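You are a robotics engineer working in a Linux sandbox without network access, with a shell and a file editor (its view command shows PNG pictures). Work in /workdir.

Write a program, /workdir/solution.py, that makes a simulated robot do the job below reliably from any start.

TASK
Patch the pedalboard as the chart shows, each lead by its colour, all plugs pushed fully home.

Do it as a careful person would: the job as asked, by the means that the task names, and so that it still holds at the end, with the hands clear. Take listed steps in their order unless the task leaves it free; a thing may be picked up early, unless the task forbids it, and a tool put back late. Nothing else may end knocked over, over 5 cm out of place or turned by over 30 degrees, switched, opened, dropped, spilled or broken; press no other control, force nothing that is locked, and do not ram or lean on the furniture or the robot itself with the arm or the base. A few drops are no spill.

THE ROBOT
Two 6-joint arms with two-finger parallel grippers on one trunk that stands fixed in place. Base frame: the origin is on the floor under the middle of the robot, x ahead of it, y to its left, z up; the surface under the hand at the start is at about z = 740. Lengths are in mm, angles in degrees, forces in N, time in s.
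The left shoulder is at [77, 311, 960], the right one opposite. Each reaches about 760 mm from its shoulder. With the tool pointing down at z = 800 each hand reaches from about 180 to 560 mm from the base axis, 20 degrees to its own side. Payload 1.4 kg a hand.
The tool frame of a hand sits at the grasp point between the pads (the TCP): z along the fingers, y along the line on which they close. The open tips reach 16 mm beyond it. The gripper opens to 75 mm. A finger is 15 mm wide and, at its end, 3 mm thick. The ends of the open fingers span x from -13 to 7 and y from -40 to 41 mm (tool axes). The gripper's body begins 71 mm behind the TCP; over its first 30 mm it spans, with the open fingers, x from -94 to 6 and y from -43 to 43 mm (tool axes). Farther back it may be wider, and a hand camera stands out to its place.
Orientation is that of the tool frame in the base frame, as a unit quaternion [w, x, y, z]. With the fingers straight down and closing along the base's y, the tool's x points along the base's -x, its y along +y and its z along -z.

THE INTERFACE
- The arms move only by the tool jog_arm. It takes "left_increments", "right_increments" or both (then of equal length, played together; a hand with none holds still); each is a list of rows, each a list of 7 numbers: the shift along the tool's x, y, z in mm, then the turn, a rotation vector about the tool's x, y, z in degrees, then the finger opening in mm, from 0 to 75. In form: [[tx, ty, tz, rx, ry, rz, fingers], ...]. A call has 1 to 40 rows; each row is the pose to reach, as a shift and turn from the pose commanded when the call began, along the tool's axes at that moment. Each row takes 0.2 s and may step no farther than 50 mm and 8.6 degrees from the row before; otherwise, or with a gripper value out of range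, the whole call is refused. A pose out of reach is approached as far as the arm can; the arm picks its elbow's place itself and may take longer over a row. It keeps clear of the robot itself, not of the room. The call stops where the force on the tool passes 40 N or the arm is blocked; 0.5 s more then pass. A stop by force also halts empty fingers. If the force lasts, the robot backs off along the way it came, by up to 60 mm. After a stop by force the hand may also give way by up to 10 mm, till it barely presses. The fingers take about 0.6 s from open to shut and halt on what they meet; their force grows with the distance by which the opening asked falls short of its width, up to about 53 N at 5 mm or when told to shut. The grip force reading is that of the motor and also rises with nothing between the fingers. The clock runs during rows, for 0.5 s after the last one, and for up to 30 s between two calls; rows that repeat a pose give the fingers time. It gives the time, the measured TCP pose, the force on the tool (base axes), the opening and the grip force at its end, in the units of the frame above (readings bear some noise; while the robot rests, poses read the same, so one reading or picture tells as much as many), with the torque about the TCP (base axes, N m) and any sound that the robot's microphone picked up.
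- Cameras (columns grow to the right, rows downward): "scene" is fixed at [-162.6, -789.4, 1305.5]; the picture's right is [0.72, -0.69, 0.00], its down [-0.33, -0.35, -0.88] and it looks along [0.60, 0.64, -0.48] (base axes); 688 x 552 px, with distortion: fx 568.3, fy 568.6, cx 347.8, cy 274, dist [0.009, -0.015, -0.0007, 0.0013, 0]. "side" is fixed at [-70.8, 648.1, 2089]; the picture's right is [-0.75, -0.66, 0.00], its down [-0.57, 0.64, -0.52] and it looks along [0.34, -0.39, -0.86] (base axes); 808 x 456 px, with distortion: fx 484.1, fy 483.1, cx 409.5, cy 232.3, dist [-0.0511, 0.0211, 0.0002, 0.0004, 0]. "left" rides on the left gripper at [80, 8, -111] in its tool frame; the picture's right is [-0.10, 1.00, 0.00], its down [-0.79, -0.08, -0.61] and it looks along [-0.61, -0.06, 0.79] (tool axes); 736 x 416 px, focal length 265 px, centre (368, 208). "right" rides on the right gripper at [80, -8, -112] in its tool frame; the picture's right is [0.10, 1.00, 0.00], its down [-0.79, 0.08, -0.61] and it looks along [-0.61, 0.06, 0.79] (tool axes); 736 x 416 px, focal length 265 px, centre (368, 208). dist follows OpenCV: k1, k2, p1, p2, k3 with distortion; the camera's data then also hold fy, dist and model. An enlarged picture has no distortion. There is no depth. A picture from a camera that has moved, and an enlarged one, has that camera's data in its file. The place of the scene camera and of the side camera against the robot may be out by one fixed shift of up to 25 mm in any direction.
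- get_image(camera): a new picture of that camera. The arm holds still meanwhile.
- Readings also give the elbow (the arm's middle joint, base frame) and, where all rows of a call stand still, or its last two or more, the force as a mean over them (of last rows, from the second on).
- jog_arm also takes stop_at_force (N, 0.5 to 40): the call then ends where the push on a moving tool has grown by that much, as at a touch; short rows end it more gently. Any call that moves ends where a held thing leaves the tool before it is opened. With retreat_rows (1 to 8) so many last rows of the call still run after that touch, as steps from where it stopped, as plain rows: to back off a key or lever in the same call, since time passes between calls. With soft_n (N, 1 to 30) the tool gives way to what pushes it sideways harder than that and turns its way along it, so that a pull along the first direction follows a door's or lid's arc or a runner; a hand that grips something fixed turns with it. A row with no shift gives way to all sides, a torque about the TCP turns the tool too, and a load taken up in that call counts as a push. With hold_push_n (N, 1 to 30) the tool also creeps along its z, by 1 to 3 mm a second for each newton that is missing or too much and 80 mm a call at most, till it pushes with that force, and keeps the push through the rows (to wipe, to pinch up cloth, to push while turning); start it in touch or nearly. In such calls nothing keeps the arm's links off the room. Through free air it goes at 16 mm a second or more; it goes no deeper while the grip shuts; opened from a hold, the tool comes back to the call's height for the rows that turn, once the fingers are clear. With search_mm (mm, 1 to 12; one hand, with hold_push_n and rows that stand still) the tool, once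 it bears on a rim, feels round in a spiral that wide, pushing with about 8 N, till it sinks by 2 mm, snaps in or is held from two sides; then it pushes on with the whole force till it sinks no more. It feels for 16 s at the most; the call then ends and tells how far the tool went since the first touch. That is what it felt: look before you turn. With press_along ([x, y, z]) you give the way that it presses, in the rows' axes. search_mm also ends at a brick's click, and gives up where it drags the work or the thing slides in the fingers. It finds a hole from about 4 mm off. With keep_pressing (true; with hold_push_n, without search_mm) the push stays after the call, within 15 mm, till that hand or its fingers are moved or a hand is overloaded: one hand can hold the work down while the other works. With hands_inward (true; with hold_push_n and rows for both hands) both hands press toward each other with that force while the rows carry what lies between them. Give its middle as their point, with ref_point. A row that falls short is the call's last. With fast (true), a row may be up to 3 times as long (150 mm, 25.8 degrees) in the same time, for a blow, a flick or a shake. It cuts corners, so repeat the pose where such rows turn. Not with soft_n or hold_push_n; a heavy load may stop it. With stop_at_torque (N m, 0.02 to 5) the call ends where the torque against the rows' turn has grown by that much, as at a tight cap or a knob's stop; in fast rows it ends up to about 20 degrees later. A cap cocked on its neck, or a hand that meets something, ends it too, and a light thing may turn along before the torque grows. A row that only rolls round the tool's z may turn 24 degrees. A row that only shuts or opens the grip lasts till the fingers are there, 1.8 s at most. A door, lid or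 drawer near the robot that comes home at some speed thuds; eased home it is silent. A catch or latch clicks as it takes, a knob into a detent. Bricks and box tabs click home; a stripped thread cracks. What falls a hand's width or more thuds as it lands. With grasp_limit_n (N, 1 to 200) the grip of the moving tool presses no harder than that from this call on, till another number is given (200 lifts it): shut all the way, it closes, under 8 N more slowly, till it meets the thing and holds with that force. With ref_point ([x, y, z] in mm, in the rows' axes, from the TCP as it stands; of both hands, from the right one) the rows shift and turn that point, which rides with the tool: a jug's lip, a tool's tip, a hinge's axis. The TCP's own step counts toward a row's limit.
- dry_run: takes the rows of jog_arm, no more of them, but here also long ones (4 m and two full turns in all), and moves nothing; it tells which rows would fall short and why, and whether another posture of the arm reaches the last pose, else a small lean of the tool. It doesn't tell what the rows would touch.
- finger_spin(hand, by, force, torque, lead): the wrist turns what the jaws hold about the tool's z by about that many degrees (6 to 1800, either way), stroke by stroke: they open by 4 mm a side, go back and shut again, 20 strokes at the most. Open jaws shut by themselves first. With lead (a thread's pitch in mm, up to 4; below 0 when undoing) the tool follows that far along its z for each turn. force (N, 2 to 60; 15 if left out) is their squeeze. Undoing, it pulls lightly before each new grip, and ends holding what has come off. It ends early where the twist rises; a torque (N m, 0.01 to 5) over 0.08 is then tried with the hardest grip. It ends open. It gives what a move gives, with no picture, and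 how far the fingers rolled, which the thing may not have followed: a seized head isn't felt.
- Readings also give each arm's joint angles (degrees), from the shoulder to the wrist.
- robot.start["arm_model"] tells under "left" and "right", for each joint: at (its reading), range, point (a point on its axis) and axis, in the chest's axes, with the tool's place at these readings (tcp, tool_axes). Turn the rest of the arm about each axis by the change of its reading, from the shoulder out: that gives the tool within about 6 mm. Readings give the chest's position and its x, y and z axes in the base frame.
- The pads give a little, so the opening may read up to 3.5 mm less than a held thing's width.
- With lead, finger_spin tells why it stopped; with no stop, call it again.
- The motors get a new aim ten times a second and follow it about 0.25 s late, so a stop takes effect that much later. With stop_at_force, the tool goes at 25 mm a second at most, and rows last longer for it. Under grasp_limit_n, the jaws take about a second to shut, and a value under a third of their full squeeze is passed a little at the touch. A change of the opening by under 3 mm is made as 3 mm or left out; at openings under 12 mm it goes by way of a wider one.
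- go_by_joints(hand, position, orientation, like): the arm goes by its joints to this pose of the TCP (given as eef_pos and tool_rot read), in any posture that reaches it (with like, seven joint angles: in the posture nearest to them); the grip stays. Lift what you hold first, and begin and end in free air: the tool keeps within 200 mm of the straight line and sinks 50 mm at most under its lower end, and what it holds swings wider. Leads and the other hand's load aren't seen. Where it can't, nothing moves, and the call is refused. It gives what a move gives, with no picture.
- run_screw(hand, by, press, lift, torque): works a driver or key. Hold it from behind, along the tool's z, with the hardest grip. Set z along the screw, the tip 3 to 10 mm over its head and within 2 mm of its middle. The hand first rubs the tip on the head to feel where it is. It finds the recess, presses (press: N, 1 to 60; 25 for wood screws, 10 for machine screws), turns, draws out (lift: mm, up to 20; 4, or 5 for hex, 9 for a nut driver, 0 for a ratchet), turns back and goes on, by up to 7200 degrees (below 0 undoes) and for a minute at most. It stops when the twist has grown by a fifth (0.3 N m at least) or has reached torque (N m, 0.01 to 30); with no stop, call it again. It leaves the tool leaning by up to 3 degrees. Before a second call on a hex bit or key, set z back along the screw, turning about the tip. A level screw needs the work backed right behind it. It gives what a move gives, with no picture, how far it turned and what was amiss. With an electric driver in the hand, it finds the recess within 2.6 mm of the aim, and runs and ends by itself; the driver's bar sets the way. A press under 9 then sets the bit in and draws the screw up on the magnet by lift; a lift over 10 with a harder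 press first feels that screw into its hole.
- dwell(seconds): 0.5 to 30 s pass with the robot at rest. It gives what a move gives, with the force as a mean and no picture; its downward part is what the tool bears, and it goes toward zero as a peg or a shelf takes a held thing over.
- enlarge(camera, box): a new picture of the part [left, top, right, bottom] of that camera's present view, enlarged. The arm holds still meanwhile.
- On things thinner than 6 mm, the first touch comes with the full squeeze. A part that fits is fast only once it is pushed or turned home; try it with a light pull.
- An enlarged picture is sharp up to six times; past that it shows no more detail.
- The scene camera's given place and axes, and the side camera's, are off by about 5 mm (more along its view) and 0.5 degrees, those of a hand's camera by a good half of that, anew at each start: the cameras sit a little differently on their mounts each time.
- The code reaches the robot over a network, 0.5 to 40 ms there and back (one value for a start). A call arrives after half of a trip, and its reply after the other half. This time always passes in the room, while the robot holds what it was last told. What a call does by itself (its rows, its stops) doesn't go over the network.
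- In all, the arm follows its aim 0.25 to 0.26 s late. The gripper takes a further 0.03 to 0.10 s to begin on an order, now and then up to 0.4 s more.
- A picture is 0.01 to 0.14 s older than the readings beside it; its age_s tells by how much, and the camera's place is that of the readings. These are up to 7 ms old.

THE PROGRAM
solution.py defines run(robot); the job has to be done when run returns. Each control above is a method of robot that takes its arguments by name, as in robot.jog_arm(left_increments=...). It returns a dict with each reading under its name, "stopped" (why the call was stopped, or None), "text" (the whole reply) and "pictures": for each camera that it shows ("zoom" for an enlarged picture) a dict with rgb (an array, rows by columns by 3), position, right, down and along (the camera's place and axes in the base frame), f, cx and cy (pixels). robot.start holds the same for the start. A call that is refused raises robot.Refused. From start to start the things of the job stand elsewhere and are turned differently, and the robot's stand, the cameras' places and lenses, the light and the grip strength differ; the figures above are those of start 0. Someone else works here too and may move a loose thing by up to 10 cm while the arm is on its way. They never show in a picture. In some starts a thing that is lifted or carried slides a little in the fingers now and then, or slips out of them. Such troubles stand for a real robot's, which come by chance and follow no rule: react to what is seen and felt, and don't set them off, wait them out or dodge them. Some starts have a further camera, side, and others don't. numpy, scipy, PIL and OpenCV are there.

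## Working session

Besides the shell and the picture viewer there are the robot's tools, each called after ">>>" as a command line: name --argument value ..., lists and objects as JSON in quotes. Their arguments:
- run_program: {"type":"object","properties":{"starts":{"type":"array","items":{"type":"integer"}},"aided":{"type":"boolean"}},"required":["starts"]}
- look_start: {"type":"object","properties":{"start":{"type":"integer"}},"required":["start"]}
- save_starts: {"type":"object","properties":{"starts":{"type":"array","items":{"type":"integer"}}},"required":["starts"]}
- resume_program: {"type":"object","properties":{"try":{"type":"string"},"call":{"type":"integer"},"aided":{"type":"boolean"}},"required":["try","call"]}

Start 0 reads:
t: 0.0
left_eef_pos: [264.8, 458.4, 988.0]
left_tool_rot: [-0.009, -0.005, 1.0, 0.002]
left_contact_force: [0.5, -0.6, 0.6]
left_torque: [0.01, 0.01, 0.02]
left_gripper_width: 75.0
left_grip_force: 0.1
left_joint angles: [-32.2, 5.6, 0.0, 97.1, 78.0, 90.6, -31.6]
left_elbow: [99.0, 324.0, 1223.1]
right_eef_pos: [259.8, -466.5, 989.1]
right_tool_rot: [-0.005, 0.004, 1.0, 0.0]
right_contact_force: [0.8, 0.4, -0.2]
right_torque: [0.03, -0.01, 0.02]
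right_gripper_width: 75.0
right_grip_force: 0.0
right_joint angles: [-34.2, 5.5, 0.0, 96.8, 78.2, 90.3, -33.7]
right_elbow: [97.1, -325.2, 1223.0]
chest position: [-0.0, -0.1, 959.9]
chest axes: [[1.0, -0.0004, 0.0], [0.0004, 1.0, 0.0], [0.0, 0.0, 1.0]]
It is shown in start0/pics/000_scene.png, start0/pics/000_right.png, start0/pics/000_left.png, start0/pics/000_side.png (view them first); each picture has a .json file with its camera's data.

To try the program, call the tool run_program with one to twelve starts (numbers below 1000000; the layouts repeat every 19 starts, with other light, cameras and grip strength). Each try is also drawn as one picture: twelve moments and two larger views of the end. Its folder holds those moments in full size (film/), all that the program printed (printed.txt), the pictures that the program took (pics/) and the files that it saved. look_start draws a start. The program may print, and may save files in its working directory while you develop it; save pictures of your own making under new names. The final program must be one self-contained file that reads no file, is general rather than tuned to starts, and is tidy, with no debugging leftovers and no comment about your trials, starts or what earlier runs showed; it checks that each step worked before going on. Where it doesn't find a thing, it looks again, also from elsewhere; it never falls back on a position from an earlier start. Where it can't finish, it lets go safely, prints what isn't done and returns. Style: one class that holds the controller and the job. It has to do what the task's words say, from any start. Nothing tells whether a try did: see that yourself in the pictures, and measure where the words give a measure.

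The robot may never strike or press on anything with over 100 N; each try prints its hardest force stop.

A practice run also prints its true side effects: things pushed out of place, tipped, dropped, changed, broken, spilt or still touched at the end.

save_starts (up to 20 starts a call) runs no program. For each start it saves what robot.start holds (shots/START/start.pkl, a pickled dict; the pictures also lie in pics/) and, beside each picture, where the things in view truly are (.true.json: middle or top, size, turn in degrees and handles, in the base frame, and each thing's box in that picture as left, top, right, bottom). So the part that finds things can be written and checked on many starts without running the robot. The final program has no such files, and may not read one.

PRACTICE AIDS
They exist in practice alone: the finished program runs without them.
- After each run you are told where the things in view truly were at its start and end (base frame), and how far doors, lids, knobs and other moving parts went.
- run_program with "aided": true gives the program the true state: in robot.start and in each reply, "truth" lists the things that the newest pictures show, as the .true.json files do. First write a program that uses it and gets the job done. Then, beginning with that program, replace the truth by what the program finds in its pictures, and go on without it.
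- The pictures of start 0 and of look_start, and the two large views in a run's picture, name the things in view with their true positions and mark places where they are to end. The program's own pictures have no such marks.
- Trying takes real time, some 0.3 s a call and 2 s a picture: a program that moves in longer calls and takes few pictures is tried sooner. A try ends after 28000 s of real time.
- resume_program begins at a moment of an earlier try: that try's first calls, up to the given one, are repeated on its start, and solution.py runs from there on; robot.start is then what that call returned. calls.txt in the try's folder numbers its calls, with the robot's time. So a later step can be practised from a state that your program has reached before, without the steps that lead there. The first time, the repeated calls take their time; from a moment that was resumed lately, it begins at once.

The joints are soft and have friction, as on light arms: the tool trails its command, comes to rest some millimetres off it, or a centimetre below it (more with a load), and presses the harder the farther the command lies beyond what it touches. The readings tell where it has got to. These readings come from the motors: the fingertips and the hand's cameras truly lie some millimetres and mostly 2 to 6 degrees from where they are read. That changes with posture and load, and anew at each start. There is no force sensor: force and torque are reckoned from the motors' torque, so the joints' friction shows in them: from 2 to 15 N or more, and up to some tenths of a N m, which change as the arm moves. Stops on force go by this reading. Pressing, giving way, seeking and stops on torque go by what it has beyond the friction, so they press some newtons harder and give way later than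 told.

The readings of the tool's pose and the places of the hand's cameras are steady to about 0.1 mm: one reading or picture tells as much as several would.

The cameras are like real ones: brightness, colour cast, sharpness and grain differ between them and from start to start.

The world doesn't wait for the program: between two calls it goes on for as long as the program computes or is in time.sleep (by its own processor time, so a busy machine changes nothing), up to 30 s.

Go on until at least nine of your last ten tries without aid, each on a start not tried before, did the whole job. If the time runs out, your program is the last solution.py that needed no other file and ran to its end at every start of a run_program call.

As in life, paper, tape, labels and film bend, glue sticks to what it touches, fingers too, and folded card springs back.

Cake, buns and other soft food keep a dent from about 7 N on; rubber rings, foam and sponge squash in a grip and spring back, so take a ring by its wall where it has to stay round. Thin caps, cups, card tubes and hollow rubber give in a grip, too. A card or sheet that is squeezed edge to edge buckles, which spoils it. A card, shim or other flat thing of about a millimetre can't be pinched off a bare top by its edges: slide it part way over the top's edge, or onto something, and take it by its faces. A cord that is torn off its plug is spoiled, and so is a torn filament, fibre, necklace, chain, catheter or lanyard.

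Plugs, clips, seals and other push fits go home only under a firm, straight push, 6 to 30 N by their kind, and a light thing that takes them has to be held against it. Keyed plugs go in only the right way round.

```bash
cd /workdir; ls -laR . | head -50; nproc; free -g; python3 -c "import cv2, scipy, numpy; print(cv2.__version__, scipy.__version__, numpy.__version__)"; for f in start0/pics/*.json; do echo $f; cat $f; echo; done
```

```text
.:
total 16
drwxr-xr-x  4 agent agent 4096 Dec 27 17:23 .
drwxr-xr-x 22 root  root  4096 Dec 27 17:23 ..
drwxr-xr-x  2 agent agent 4096 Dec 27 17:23 pics
drwxr-xr-x  3 agent agent 4096 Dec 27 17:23 start0

./pics:
total 8
drwxr-xr-x 2 agent agent 4096 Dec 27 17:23 .
drwxr-xr-x 4 agent agent 4096 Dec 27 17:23 ..

./start0:
total 12
drwxr-xr-x 3 agent agent 4096 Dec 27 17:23 .
drwxr-xr-x 4 agent agent 4096 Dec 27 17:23 ..
drwxr-xr-x 2 agent agent 4096 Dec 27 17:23 pics

./start0/pics:
total 2044
drwxr-xr-x 2 agent agent   4096 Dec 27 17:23 .
drwxr-xr-x 3 agent agent   4096 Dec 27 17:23 ..
-rw-r--r-- 1 agent agent    196 Jan  1  1970 000_left.json
-rw-r--r-- 1 agent agent 461192 Jan  1  1970 000_left.png
-rw-r--r-- 1 agent agent    195 Jan  1  1970 000_right.json
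-rw-r--r-- 1 agent agent 392790 Jan  1  1970 000_right.png
-rw-r--r-- 1 agent agent    275 Jan  1  1970 000_scene.json
-rw-r--r-- 1 agent agent 611102 Jan  1  1970 000_scene.png
-rw-r--r-- 1 agent agent    273 Jan  1  1970 000_side.json
-rw-r--r-- 1 agent agent 596473 Jan  1  1970 000_side.png
2
               total        used        free      shared  buff/cache   available
Mem:               3           0           3           0           0           3
Swap:              0           0           0
4.12.0 1.16.1 2.3.5
start0/pics/000_left.json
{"position": [186.6, 464.3, 1100.3], "right": [0.0875, 0.9961, -0.0002], "down": [0.7984, -0.07, 0.5981], "along": [0.5958, -0.0524, -0.8015], "f": 265.1, "cx": 368.0, "cy": 208.0, "age_s": 0.039}
start0/pics/000_right.json
{"position": [180.8, -473.5, 1101.8], "right": [-0.0888, 0.996, 0.0006], "down": [0.7945, 0.0705, 0.6032], "along": [0.6008, 0.054, -0.7976], "f": 265.1, "cx": 368.0, "cy": 208.0, "age_s": 0.026}
start0/pics/000_scene.json
{"position": [-162.6, -789.4, 1305.5], "right": [0.7249, -0.6889, 0.0], "down": [-0.3309, -0.3481, -0.8771], "along": [0.6042, 0.6358, -0.4803], "f": 568.3, "cx": 347.8, "cy": 274.0, "fy": 568.6, "dist": [0.009, -0.015, -0.0007, 0.0013, 0], "model": "radial", "age_s": 0.025}
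start0/pics/000_side.json
{"position": [-70.8, 648.1, 2089.0], "right": [-0.7508, -0.6605, 0.0], "down": [-0.5658, 0.6431, -0.516], "along": [0.3408, -0.3875, -0.8566], "f": 484.1, "cx": 409.5, "cy": 232.3, "fy": 483.1, "dist": [-0.0511, 0.0211, 0.0002, 0.0004, 0], "model": "radial", "age_s": 0.04}
```

View /workdir/start0/pics/000_scene.png

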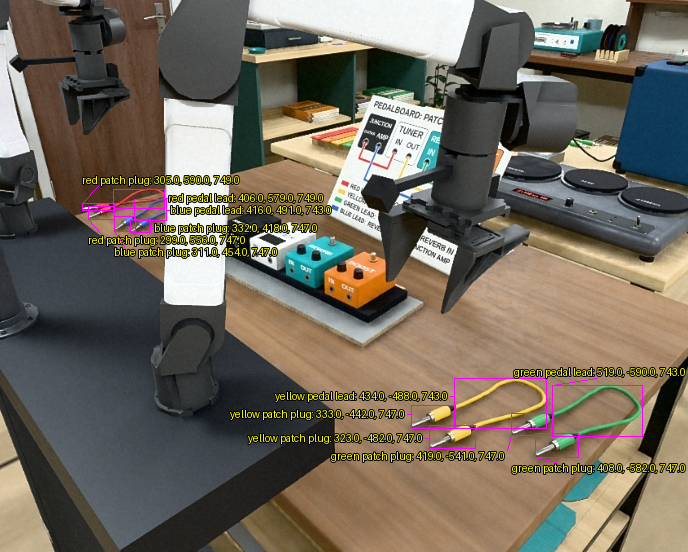

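View /workdir/start0/pics/000_right.png

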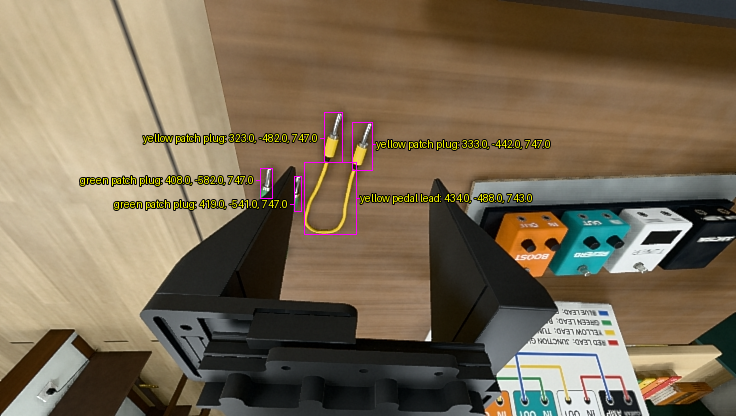

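View /workdir/start0/pics/000_left.png

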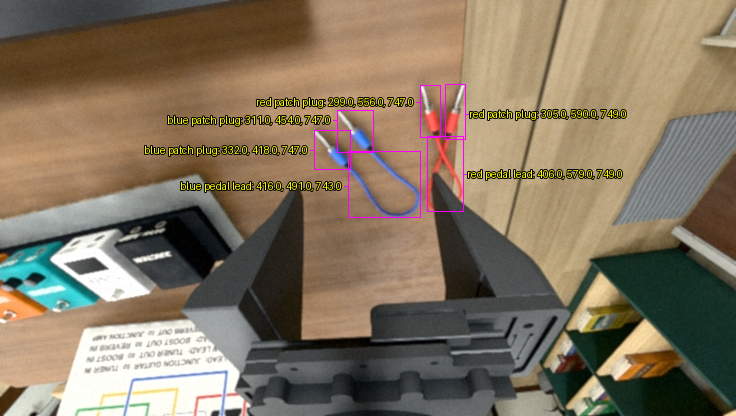

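View /workdir/start0/pics/000_side.png

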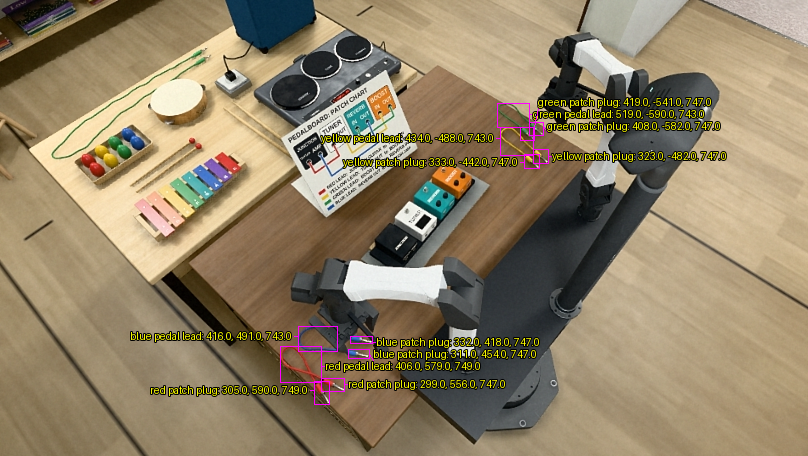

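>>> save_starts --starts '[0,1,2,3,4,5,6,7,8,9,10,11,12,13,14,15,16,17,18]'

```text
shots/0: start.pkl, pics/000_scene.true.json, pics/000_right.true.json, pics/000_left.true.json, pics/000_side.true.json
shots/1: start.pkl, pics/000_scene.true.json, pics/000_right.true.json, pics/000_left.true.json, pics/000_side.true.json
shots/2: start.pkl, pics/000_scene.true.json, pics/000_right.true.json, pics/000_left.true.json, pics/000_side.true.json
shots/3: start.pkl, pics/000_scene.true.json, pics/000_right.true.json, pics/000_left.true.json, pics/000_side.true.json
shots/4: start.pkl, pics/000_scene.true.json, pics/000_right.true.json, pics/000_left.true.json, pics/000_side.true.json
shots/5: start.pkl, pics/000_scene.true.json, pics/000_right.true.json, pics/000_left.true.json, pics/000_side.true.json
shots/6: start.pkl, pics/000_scene.true.json, pics/000_right.true.json, pics/000_left.true.json, pics/000_side.true.json
shots/7: start.pkl, pics/000_scene.true.json, pics/000_right.true.json, pics/000_left.true.json, pics/000_side.true.json
shots/8: start.pkl, pics/000_scene.true.json, pics/000_right.true.json, pics/000_left.true.json, pics/000_side.true.json
shots/9: start.pkl, pics/000_scene.true.json, pics/000_right.true.json, pics/000_left.true.json, pics/000_side.true.json
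shots/10: start.pkl, pics/000_scene.true.json, pics/000_right.true.json, pics/000_left.true.json, pics/000_side.true.json
shots/11: start.pkl, pics/000_scene.true.json, pics/000_right.true.json, pics/000_left.true.json, pics/000_side.true.json
shots/12: start.pkl, pics/000_scene.true.json, pics/000_right.true.json, pics/000_left.true.json, pics/000_side.true.json
shots/13: start.pkl, pics/000_scene.true.json, pics/000_right.true.json, pics/000_left.true.json, pics/000_side.true.json
shots/14: start.pkl, pics/000_scene.true.json, pics/000_right.true.json, pics/000_left.true.json, pics/000_side.true.json
shots/15: start.pkl, pics/000_scene.true.json, pics/000_right.true.json, pics/000_left.true.json, pics/000_side.true.json
shots/16: start.pkl, pics/000_scene.true.json, pics/000_right.true.json, pics/000_left.true.json, pics/000_side.true.json
shots/17: start.pkl, pics/000_scene.true.json, pics/000_right.true.json, pics/000_left.true.json, pics/000_side.true.json
shots/18: start.pkl, pics/000_scene.true.json, pics/000_right.true.json, pics/000_left.true.json, pics/000_side.true.json
```

```bash
cd /workdir; ls shots/0 shots/0/pics; cat shots/0/pics/000_scene.true.json; echo; cat shots/0/pics/000_side.true.json; python3 -c "
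import pickle
d=pickle.load(open('shots/0/start.pkl','rb'))
for k,v in d.items():
    if k=='pictures':
        for c,p in v.items(): print(c,{a:(b if a!='rgb' else b.shape) for a,b in p.items()})
    else: print(k,':',v)
"
```

```text
shots/0:
pics
start.pkl

shots/0/pics:
000_left.json
000_left.png
000_left.true.json
000_right.json
000_right.png
000_right.true.json
000_scene.json
000_scene.png
000_scene.true.json
000_side.json
000_side.png
000_side.true.json
{"time_s": 0.0, "things": [{"name": "red pedal lead", "centre": [406.0, 579.0, 749.0], "corners": [[465.0, 563.0, 743.0], [467.0, 593.0, 750.0], [339.0, 583.0, 746.0], [332.0, 566.0, 747.0]], "top_z": 755.0, "box": [113, 189, 164, 208]}, {"name": "red patch plug", "centre": [305.0, 590.0, 749.0], "size": [14.0, 14.0, 70.0], "yaw": 77.0, "tilt": 93, "foot_top_z": [738.0, 759.0], "box": [82, 203, 114, 210]}, {"name": "red patch plug", "centre": [299.0, 556.0, 747.0], "size": [14.0, 14.0, 70.0], "yaw": 107.0, "tilt": 89, "foot_top_z": [738.0, 756.0], "box": [88, 206, 114, 219]}, {"name": "yellow pedal lead", "centre": [434.0, -488.0, 743.0], "corners": [[482.0, -525.0, 742.0], [493.0, -479.0, 742.0], [367.0, -450.0, 747.0], [357.0, -491.0, 747.0]], "top_z": 747.0, "box": [454, 378, 546, 428]}, {"name": "yellow patch plug", "centre": [333.0, -442.0, 747.0], "size": [14.0, 14.0, 70.0], "yaw": -104.0, "tilt": 90, "foot_top_z": [740.0, 754.0], "box": [411, 405, 455, 428]}, {"name": "yellow patch plug", "centre": [323.0, -482.0, 747.0], "size": [14.0, 14.0, 70.0], "yaw": -104.0, "tilt": 90, "foot_top_z": [740.0, 754.0], "box": [429, 425, 475, 448]}, {"name": "green pedal lead", "centre": [519.0, -590.0, 743.0], "corners": [[560.0, -627.0, 742.0], [579.0, -582.0, 742.0], [453.0, -551.0, 747.0], [442.0, -591.0, 747.0]], "top_z":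 747.0, "box": [552, 385, 642, 436]}, {"name": "green patch plug", "centre": [419.0, -541.0, 747.0], "size": [14.0, 14.0, 70.0], "yaw": -105.0, "tilt": 90, "foot_top_z": [740.0, 754.0], "box": [511, 413, 553, 435]}, {"name": "green patch plug", "centre": [408.0, -582.0, 747.0], "size": [14.0, 14.0, 70.0], "yaw": -105.0, "tilt": 90, "foot_top_z": [740.0, 754.0], "box": [535, 433, 578, 457]}, {"name": "blue pedal lead", "centre": [416.0, 491.0, 743.0], "corners": [[363.0, 435.0, 747.0], [471.0, 500.0, 742.0], [446.0, 540.0, 742.0], [341.0, 472.0, 747.0]], "top_z": 747.0, "box": [134, 199, 166, 220]}, {"name": "blue patch plug", "centre": [311.0, 454.0, 747.0], "size": [14.0, 14.0, 70.0], "yaw": -60.0, "tilt": 90, "foot_top_z": [740.0, 754.0], "box": [114, 216, 135, 231]}, {"name": "blue patch plug", "centre": [332.0, 418.0, 747.0], "size": [14.0, 14.0, 70.0], "yaw": -60.0, "tilt": 90, "foot_top_z": [740.0, 754.0], "box": [130, 219, 150, 232]}]}
{"time_s": 0.0, "things": [{"name": "red pedal lead", "centre": [406.0, 579.0, 749.0], "corners": [[465.0, 563.0, 743.0], [467.0, 593.0, 750.0], [339.0, 583.0, 746.0], [332.0, 566.0, 747.0]], "top_z": 755.0, "box": [280, 346, 321, 382]}, {"name": "red patch plug", "centre": [305.0, 590.0, 749.0], "size": [14.0, 14.0, 70.0], "yaw": 77.0, "tilt": 93, "foot_top_z": [738.0, 759.0], "box": [314, 381, 329, 404]}, {"name": "red patch plug", "centre": [299.0, 556.0, 747.0], "size": [14.0, 14.0, 70.0], "yaw": 107.0, "tilt": 89, "foot_top_z": [738.0, 756.0], "box": [321, 378, 344, 391]}, {"name": "yellow pedal lead", "centre": [434.0, -488.0, 743.0], "corners": [[482.0, -525.0, 742.0], [493.0, -479.0, 742.0], [367.0, -450.0, 747.0], [357.0, -491.0, 747.0]], "top_z": 747.0, "box": [500, 127, 533, 155]}, {"name": "yellow patch plug", "centre":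 [333.0, -442.0, 747.0], "size": [14.0, 14.0, 70.0], "yaw": -104.0, "tilt": 90, "foot_top_z": [740.0, 754.0], "box": [524, 154, 539, 168]}, {"name": "yellow patch plug", "centre": [323.0, -482.0, 747.0], "size": [14.0, 14.0, 70.0], "yaw": -104.0, "tilt": 90, "foot_top_z": [740.0, 754.0], "box": [533, 149, 548, 163]}, {"name": "green pedal lead", "centre": [519.0, -590.0, 743.0], "corners": [[560.0, -627.0, 742.0], [579.0, -582.0, 742.0], [453.0, -551.0, 747.0], [442.0, -591.0, 747.0]], "top_z": 747.0, "box": [497, 103, 529, 127]}, {"name": "green patch plug", "centre": [419.0, -541.0, 747.0], "size": [14.0, 14.0, 70.0], "yaw": -105.0, "tilt": 90, "foot_top_z": [740.0, 754.0], "box": [520, 127, 534, 140]}, {"name": "green patch plug", "centre": [408.0, -582.0, 747.0], "size": [14.0, 14.0, 70.0], "yaw": -105.0, "tilt": 90, "foot_top_z": [740.0, 754.0], "box": [529, 122, 543, 135]}, {"name": "blue pedal lead", "centre": [416.0, 491.0, 743.0], "corners": [[363.0, 435.0, 747.0], [471.0, 500.0, 742.0], [446.0, 540.0, 742.0], [341.0, 472.0, 747.0]], "top_z": 747.0, "box": [298, 326, 337, 351]}, {"name": "blue patch plug", "centre": [311.0, 454.0, 747.0], "size": [14.0, 14.0, 70.0], "yaw": -60.0, "tilt": 90, "foot_top_z": [740.0, 754.0], "box": [348, 349, 369, 358]}, {"name": "blue patch plug", "centre": [332.0, 418.0, 747.0], "size": [14.0, 14.0, 70.0], "yaw": -60.0, "tilt": 90, "foot_top_z": [740.0, 754.0], "box": [350, 336, 372, 343]}]}stopped : None
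text : t: 0.0
left_eef_pos: [264.8, 458.4, 988.0]
left_tool_rot: [-0.009, -0.005, 1.0, 0.002]
left_contact_force: [0.5, -0.6, 0.6]
left_torque: [0.01, 0.01, 0.02]
left_gripper_width: 75.0
left_grip_force: 0.1
left_joint angles: [-32.2, 5.6, 0.0, 97.1, 78.0, 90.6, -31.6]
left_elbow: [99.0, 324.0, 1223.1]
right_eef_pos: [259.8, -466.5, 989.1]
right_tool_rot: [-0.005, 0.004, 1.0, 0.0]
right_contact_force: [0.8, 0.4, -0.2]
right_torque: [0.03, -0.01, 0.02]
right_gripper_width: 75.0
right_grip_force: 0.0
right_joint angles: [-34.2, 5.5, 0.0, 96.8, 78.2, 90.3, -33.7]
right_elbow: [97.1, -325.2, 1223.0]
chest position: [-0.0, -0.1, 959.9]
chest axes: [[1.0, -0.0004, 0.0], [0.0004, 1.0, 0.0], [0.0, 0.0, 1.0]]
t : 0.0
left_eef_pos : [264.8, 458.4, 988.0]
left_tool_rot : [-0.009, -0.005, 1.0, 0.002]
left_contact_force : [0.5, -0.6, 0.6]
left_torque : [0.01, 0.01, 0.02]
left_gripper_width : 75.0
left_grip_force : 0.1
left_joint angles : [-32.2, 5.6, 0.0, 97.1, 78.0, 90.6, -31.6]
left_elbow : [99.0, 324.0, 1223.1]
right_eef_pos : [259.8, -466.5, 989.1]
right_tool_rot : [-0.005, 0.004, 1.0, 0.0]
right_contact_force : [0.8, 0.4, -0.2]
right_torque : [0.03, -0.01, 0.02]
right_gripper_width : 75.0
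right_grip_force : 0.0
right_joint angles : [-34.2, 5.5, 0.0, 96.8, 78.2, 90.3, -33.7]
right_elbow : [97.1, -325.2, 1223.0]
chest position : [-0.0, -0.1, 959.9]
chest axes : [[1.0, -0.0004, 0.0], [0.0004, 1.0, 0.0], [0.0, 0.0, 1.0]]
scene {'position': array([-162.6, -789.4, 1305.5]), 'right': array([ 0.7249, -0.6889,  0.    ]), 'down': array([-0.3309, -0.3481, -0.8771]), 'along': array([ 0.6042,  0.6358, -0.4803]), 'f': 568.3, 'cx': 347.8, 'cy': 274.0, 'fy': 568.6, 'dist': array([ 0.009 , -0.015 , -0.0007,  0.0013,  0.    ]), 'model': 'radial', 'age_s': 0.025, 'rgb': (552, 688, 3)}
right {'position': array([ 180.8, -473.5, 1101.8]), 'right': array([-8.88e-02,  9.96e-01,  6.00e-04]), 'down': array([0.7945, 0.0705, 0.6032]), 'along': array([ 0.6008,  0.054 , -0.7976]), 'f': 265.1, 'cx': 368.0, 'cy': 208.0, 'age_s': 0.026, 'rgb': (416, 736, 3)}
left {'position': array([ 186.6,  464.3, 1100.3]), 'right': array([ 8.750e-02,  9.961e-01, -2.000e-04]), 'down': array([ 0.7984, -0.07  ,  0.5981]), 'along': array([ 0.5958, -0.0524, -0.8015]), 'f': 265.1, 'cx': 368.0, 'cy': 208.0, 'age_s': 0.039, 'rgb': (416, 736, 3)}
side {'position': array([ -70.8,  648.1, 2089. ]), 'right': array([-0.7508, -0.6605,  0.    ]), 'down': array([-0.5658,  0.6431, -0.516 ]), 'along': array([ 0.3408, -0.3875, -0.8566]), 'f': 484.1, 'cx': 409.5, 'cy': 232.3, 'fy': 483.1, 'dist': array([-0.0511,  0.0211,  0.0002,  0.0004,  0.    ]), 'model': 'radial', 'age_s': 0.04, 'rgb': (456, 808, 3)}
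arm_model : {'left': {'at': [-32.21, 5.64, 0.0, 97.09, 78.0, 90.64, -31.63], 'range': [[-148.0, 173.0], [-88.0, 118.0], [0.0, 0.0], [2.0, 175.0], [-88.0, 88.0], [2.0, 178.0], [-118.0, 118.0]], 'point': [[60.0, 300.0, -40.9], [76.9, 310.6, 0.0], [76.9, 310.6, 0.0], [98.9, 324.5, 262.7], [312.3, 458.9, 267.3], [344.9, 479.4, 192.8], [310.9, 458.5, 158.0]], 'axis': [[0.0, 0.0, -1.0], [-0.533, 0.8461, 0.0], [0.0, 0.0, 0.0], [-0.533, 0.8461, 0.0], [-0.533, 0.8461, 0.0], [0.8461, 0.5329, -0.0127], [0.0167, -0.0026, 0.9999]], 'slides': [False, False, False, False, False, False, False], 'tcp': [264.7, 458.4, 27.7], 'tool_axes': [[-0.9998, -0.0101, 0.0166], [-0.01, 0.9999, 0.0028], [-0.0167, 0.0026, -0.9999]]}, 'right': {'at': [-34.21, 5.5, 0.0, 96.83, 78.17, 90.29, -33.7], 'range': [[-148.0, 173.0], [-88.0, 118.0], [0.0, 0.0], [2.0, 175.0], [-88.0, 88.0], [2.0, 178.0], [-118.0, 118.0]], 'point': [[60.0, -300.0, -40.9], [76.6, -311.2, 0.0], [76.6, -311.2, 0.0], [97.5, -325.5, 262.8], [306.0, -467.2, 269.1], [338.1, -489.1, 194.7], [305.1, -466.9, 159.8]], 'axis': [[0.0, 0.0, 1.0], [0.5622, 0.827, 0.0], [0.0, 0.0, 0.0], [0.5622, 0.827, 0.0], [0.5622, 0.827, 0.0], [-0.8269, 0.5622, 0.0089], [-0.0102, 0.0008, -0.9999]], 'slides': [False, False, False, False, False, False, False], 'tcp': [259.8, -466.4, 29.2], 'tool_axes': [[-0.9999, 0.0089, 0.0102], [0.0089, 1.0, 0.0007], [-0.0102, 0.0008, -0.9999]]}}
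```

```bash
cd /workdir; mkdir -p tmp; cat > tmp/mont.py <<'E'
import pickle,cv2,numpy as np
for cam in ['scene','side','left','right']:
    ims=[]
    for s in range(19):
        d=pickle.load(open(f'shots/{s}/start.pkl','rb'))
        if cam not in d['pictures']: continue
        im=d['pictures'][cam]['rgb'][:,:,::-1].copy()
        if cam=='scene': print(s,im.shape,d['pictures'][cam]['position'],d['pictures'][cam]['f'],d['left_eef_pos'],d['right_eef_pos'],d['chest position'],list(d['pictures']),d['pictures']['left']['rgb'].shape,d['pictures']['left']['f'])
        im=cv2.resize(im,(640,int(640*im.shape[0]/im.shape[1])))
        c=np.zeros((500 if cam=='scene' else 400,640,3),np.uint8); c[:im.shape[0]]=im[:c.shape[0]]
        cv2.putText(c,str(s),(5,30),0,1,(0,255,255),2)
        ims.append(c)
    for k in range(0,len(ims),9):
        l=ims[k:k+9]
        while len(l)%3: l.append(np.zeros_like(l[0]))
        cv2.imwrite(f'tmp/m_{cam}_{k//9}.jpg',np.vstack([np.hstack(l[i:i+3]) for i in range(0,len(l),3)]))
E
python3 tmp/mont.py; ls tmp
```

```text
0 (552, 688, 3) [-162.6 -789.4 1305.5] 568.3 [264.8, 458.4, 988.0] [259.8, -466.5, 989.1] [-0.0, -0.1, 959.9] ['scene', 'right', 'left', 'side'] (416, 736, 3) 265.1
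1 (552, 688, 3) [ -520.5 -1238.1  1808.2] 739.4 [289.3, 424.9, 988.6] [332.4, -267.2, 991.5] [0.1, -0.1, 960.1] ['scene', 'right', 'left', 'side'] (416, 736, 3) 265.1
2 (552, 688, 3) [ 642.2  816.8 2038.8] 598.0 [266.6, 454.1, 988.5] [291.3, -158.8, 991.7] [0.1, 0.0, 960.1] ['scene', 'right', 'left', 'side'] (416, 736, 3) 265.1
3 (552, 688, 3) [ 979.2 -557.9 1670.4] 506.9 [267.1, 453.3, 988.2] [297.9, -146.5, 991.8] [-0.0, -0.0, 959.9] ['scene', 'right', 'left', 'side'] (416, 736, 3) 265.1
4 (552, 688, 3) [-107.2 1169.7 1246.1] 739.4 [268.2, 456.5, 1009.1] [287.5, -169.2, 991.3] [-0.2, 0.1, 959.9] ['scene', 'right', 'left', 'side'] (416, 736, 3) 265.1
5 (552, 688, 3) [ 234.6  641.4 1675.9] 437.0 [265.7, 455.5, 987.4] [256.2, -467.1, 989.8] [-0.0, -0.1, 960.0] ['scene', 'right', 'left', 'side'] (416, 736, 3) 265.1
6 (552, 688, 3) [-293.1 1577.7 1213.8] 739.4 [261.6, 461.8, 989.9] [298.4, -146.9, 991.8] [-0.2, 0.2, 960.0] ['scene', 'right', 'left', 'side'] (416, 736, 3) 265.1
7 (552, 688, 3) [ 354.9  828.6 1657.5] 444.8 [315.9, 238.8, 990.9] [287.1, -423.2, 989.2] [0.1, -0.0, 960.1] ['scene', 'right', 'left', 'side'] (416, 736, 3) 265.1
8 (552, 688, 3) [ -513.4 -1364.   1363.6] 739.4 [250.8, 473.8, 986.8] [269.7, -447.5, 1018.1] [0.1, -0.1, 960.1] ['scene', 'right', 'left', 'side'] (416, 736, 3) 265.1
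9 (552, 688, 3) [ 215.   561.4 1717. ] 434.9 [264.4, 60.6, 993.1] [244.3, -485.0, 990.4] [-0.0, 0.0, 960.0] ['scene', 'right', 'left', 'side'] (416, 736, 3) 265.1
10 (552, 688, 3) [ 369.9  707.2 1542.3] 494.3 [263.4, 73.9, 991.7] [224.5, -501.8, 988.7] [0.2, -0.1, 959.9] ['scene', 'right', 'left', 'side'] (416, 736, 3) 265.1
11 (552, 688, 3) [ 881.2  418.  1789.8] 506.2 [303.1, 138.7, 992.1] [292.0, -158.8, 991.7] [-0.1, 0.0, 960.1] ['scene', 'right', 'left', 'side'] (416, 736, 3) 265.1
12 (552, 688, 3) [ 696.3 -877.8 1554.7] 483.6 [316.0, 114.5, 992.0] [242.9, -486.6, 988.7] [0.1, 0.0, 959.9] ['scene', 'right', 'left', 'side'] (416, 736, 3) 265.1
13 (552, 688, 3) [ 165.2 1279.4 2179.5] 739.4 [299.2, 145.4, 992.7] [263.9, -459.7, 990.6] [0.1, -0.1, 959.9] ['scene', 'right', 'left', 'side'] (416, 736, 3) 265.1
14 (552, 688, 3) [ -98.4  838.5 1201.4] 553.4 [293.5, 159.9, 991.6] [275.2, -447.7, 1027.3] [-0.1, -0.1, 959.9] ['scene', 'right', 'left', 'side'] (416, 736, 3) 265.1
15 (552, 688, 3) [ -180.5 -1288.1  1189.3] 739.4 [289.3, 415.6, 989.2] [226.2, -501.2, 989.3] [0.0, 0.1, 959.9] ['scene', 'right', 'left', 'side'] (416, 736, 3) 265.1
16 (552, 688, 3) [ 717.2 -838.1 2019.4] 624.7 [299.4, 145.6, 992.1] [258.3, -467.2, 1010.2] [0.0, -0.1, 960.1] ['scene', 'right', 'left', 'side'] (416, 736, 3) 265.1
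17 (552, 688, 3) [1082.  -251.6 1714.7] 478.9 [266.2, 461.9, 987.9] [290.8, -161.8, 991.4] [-0.0, -0.1, 960.0] ['scene', 'right', 'left', 'side'] (416, 736, 3) 265.1
18 (552, 688, 3) [ 228.9  674.  1708.1] 425.6 [267.5, 455.2, 990.6] [257.5, -468.5, 990.8] [0.0, 0.0, 960.0] ['scene', 'right', 'left', 'side'] (416, 736, 3) 265.1
m_left_0.jpg
m_left_1.jpg
m_left_2.jpg
m_right_0.jpg
m_right_1.jpg
m_right_2.jpg
m_scene_0.jpg
m_scene_1.jpg
m_scene_2.jpg
m_side_0.jpg
m_side_1.jpg
m_side_2.jpg
mont.py
```

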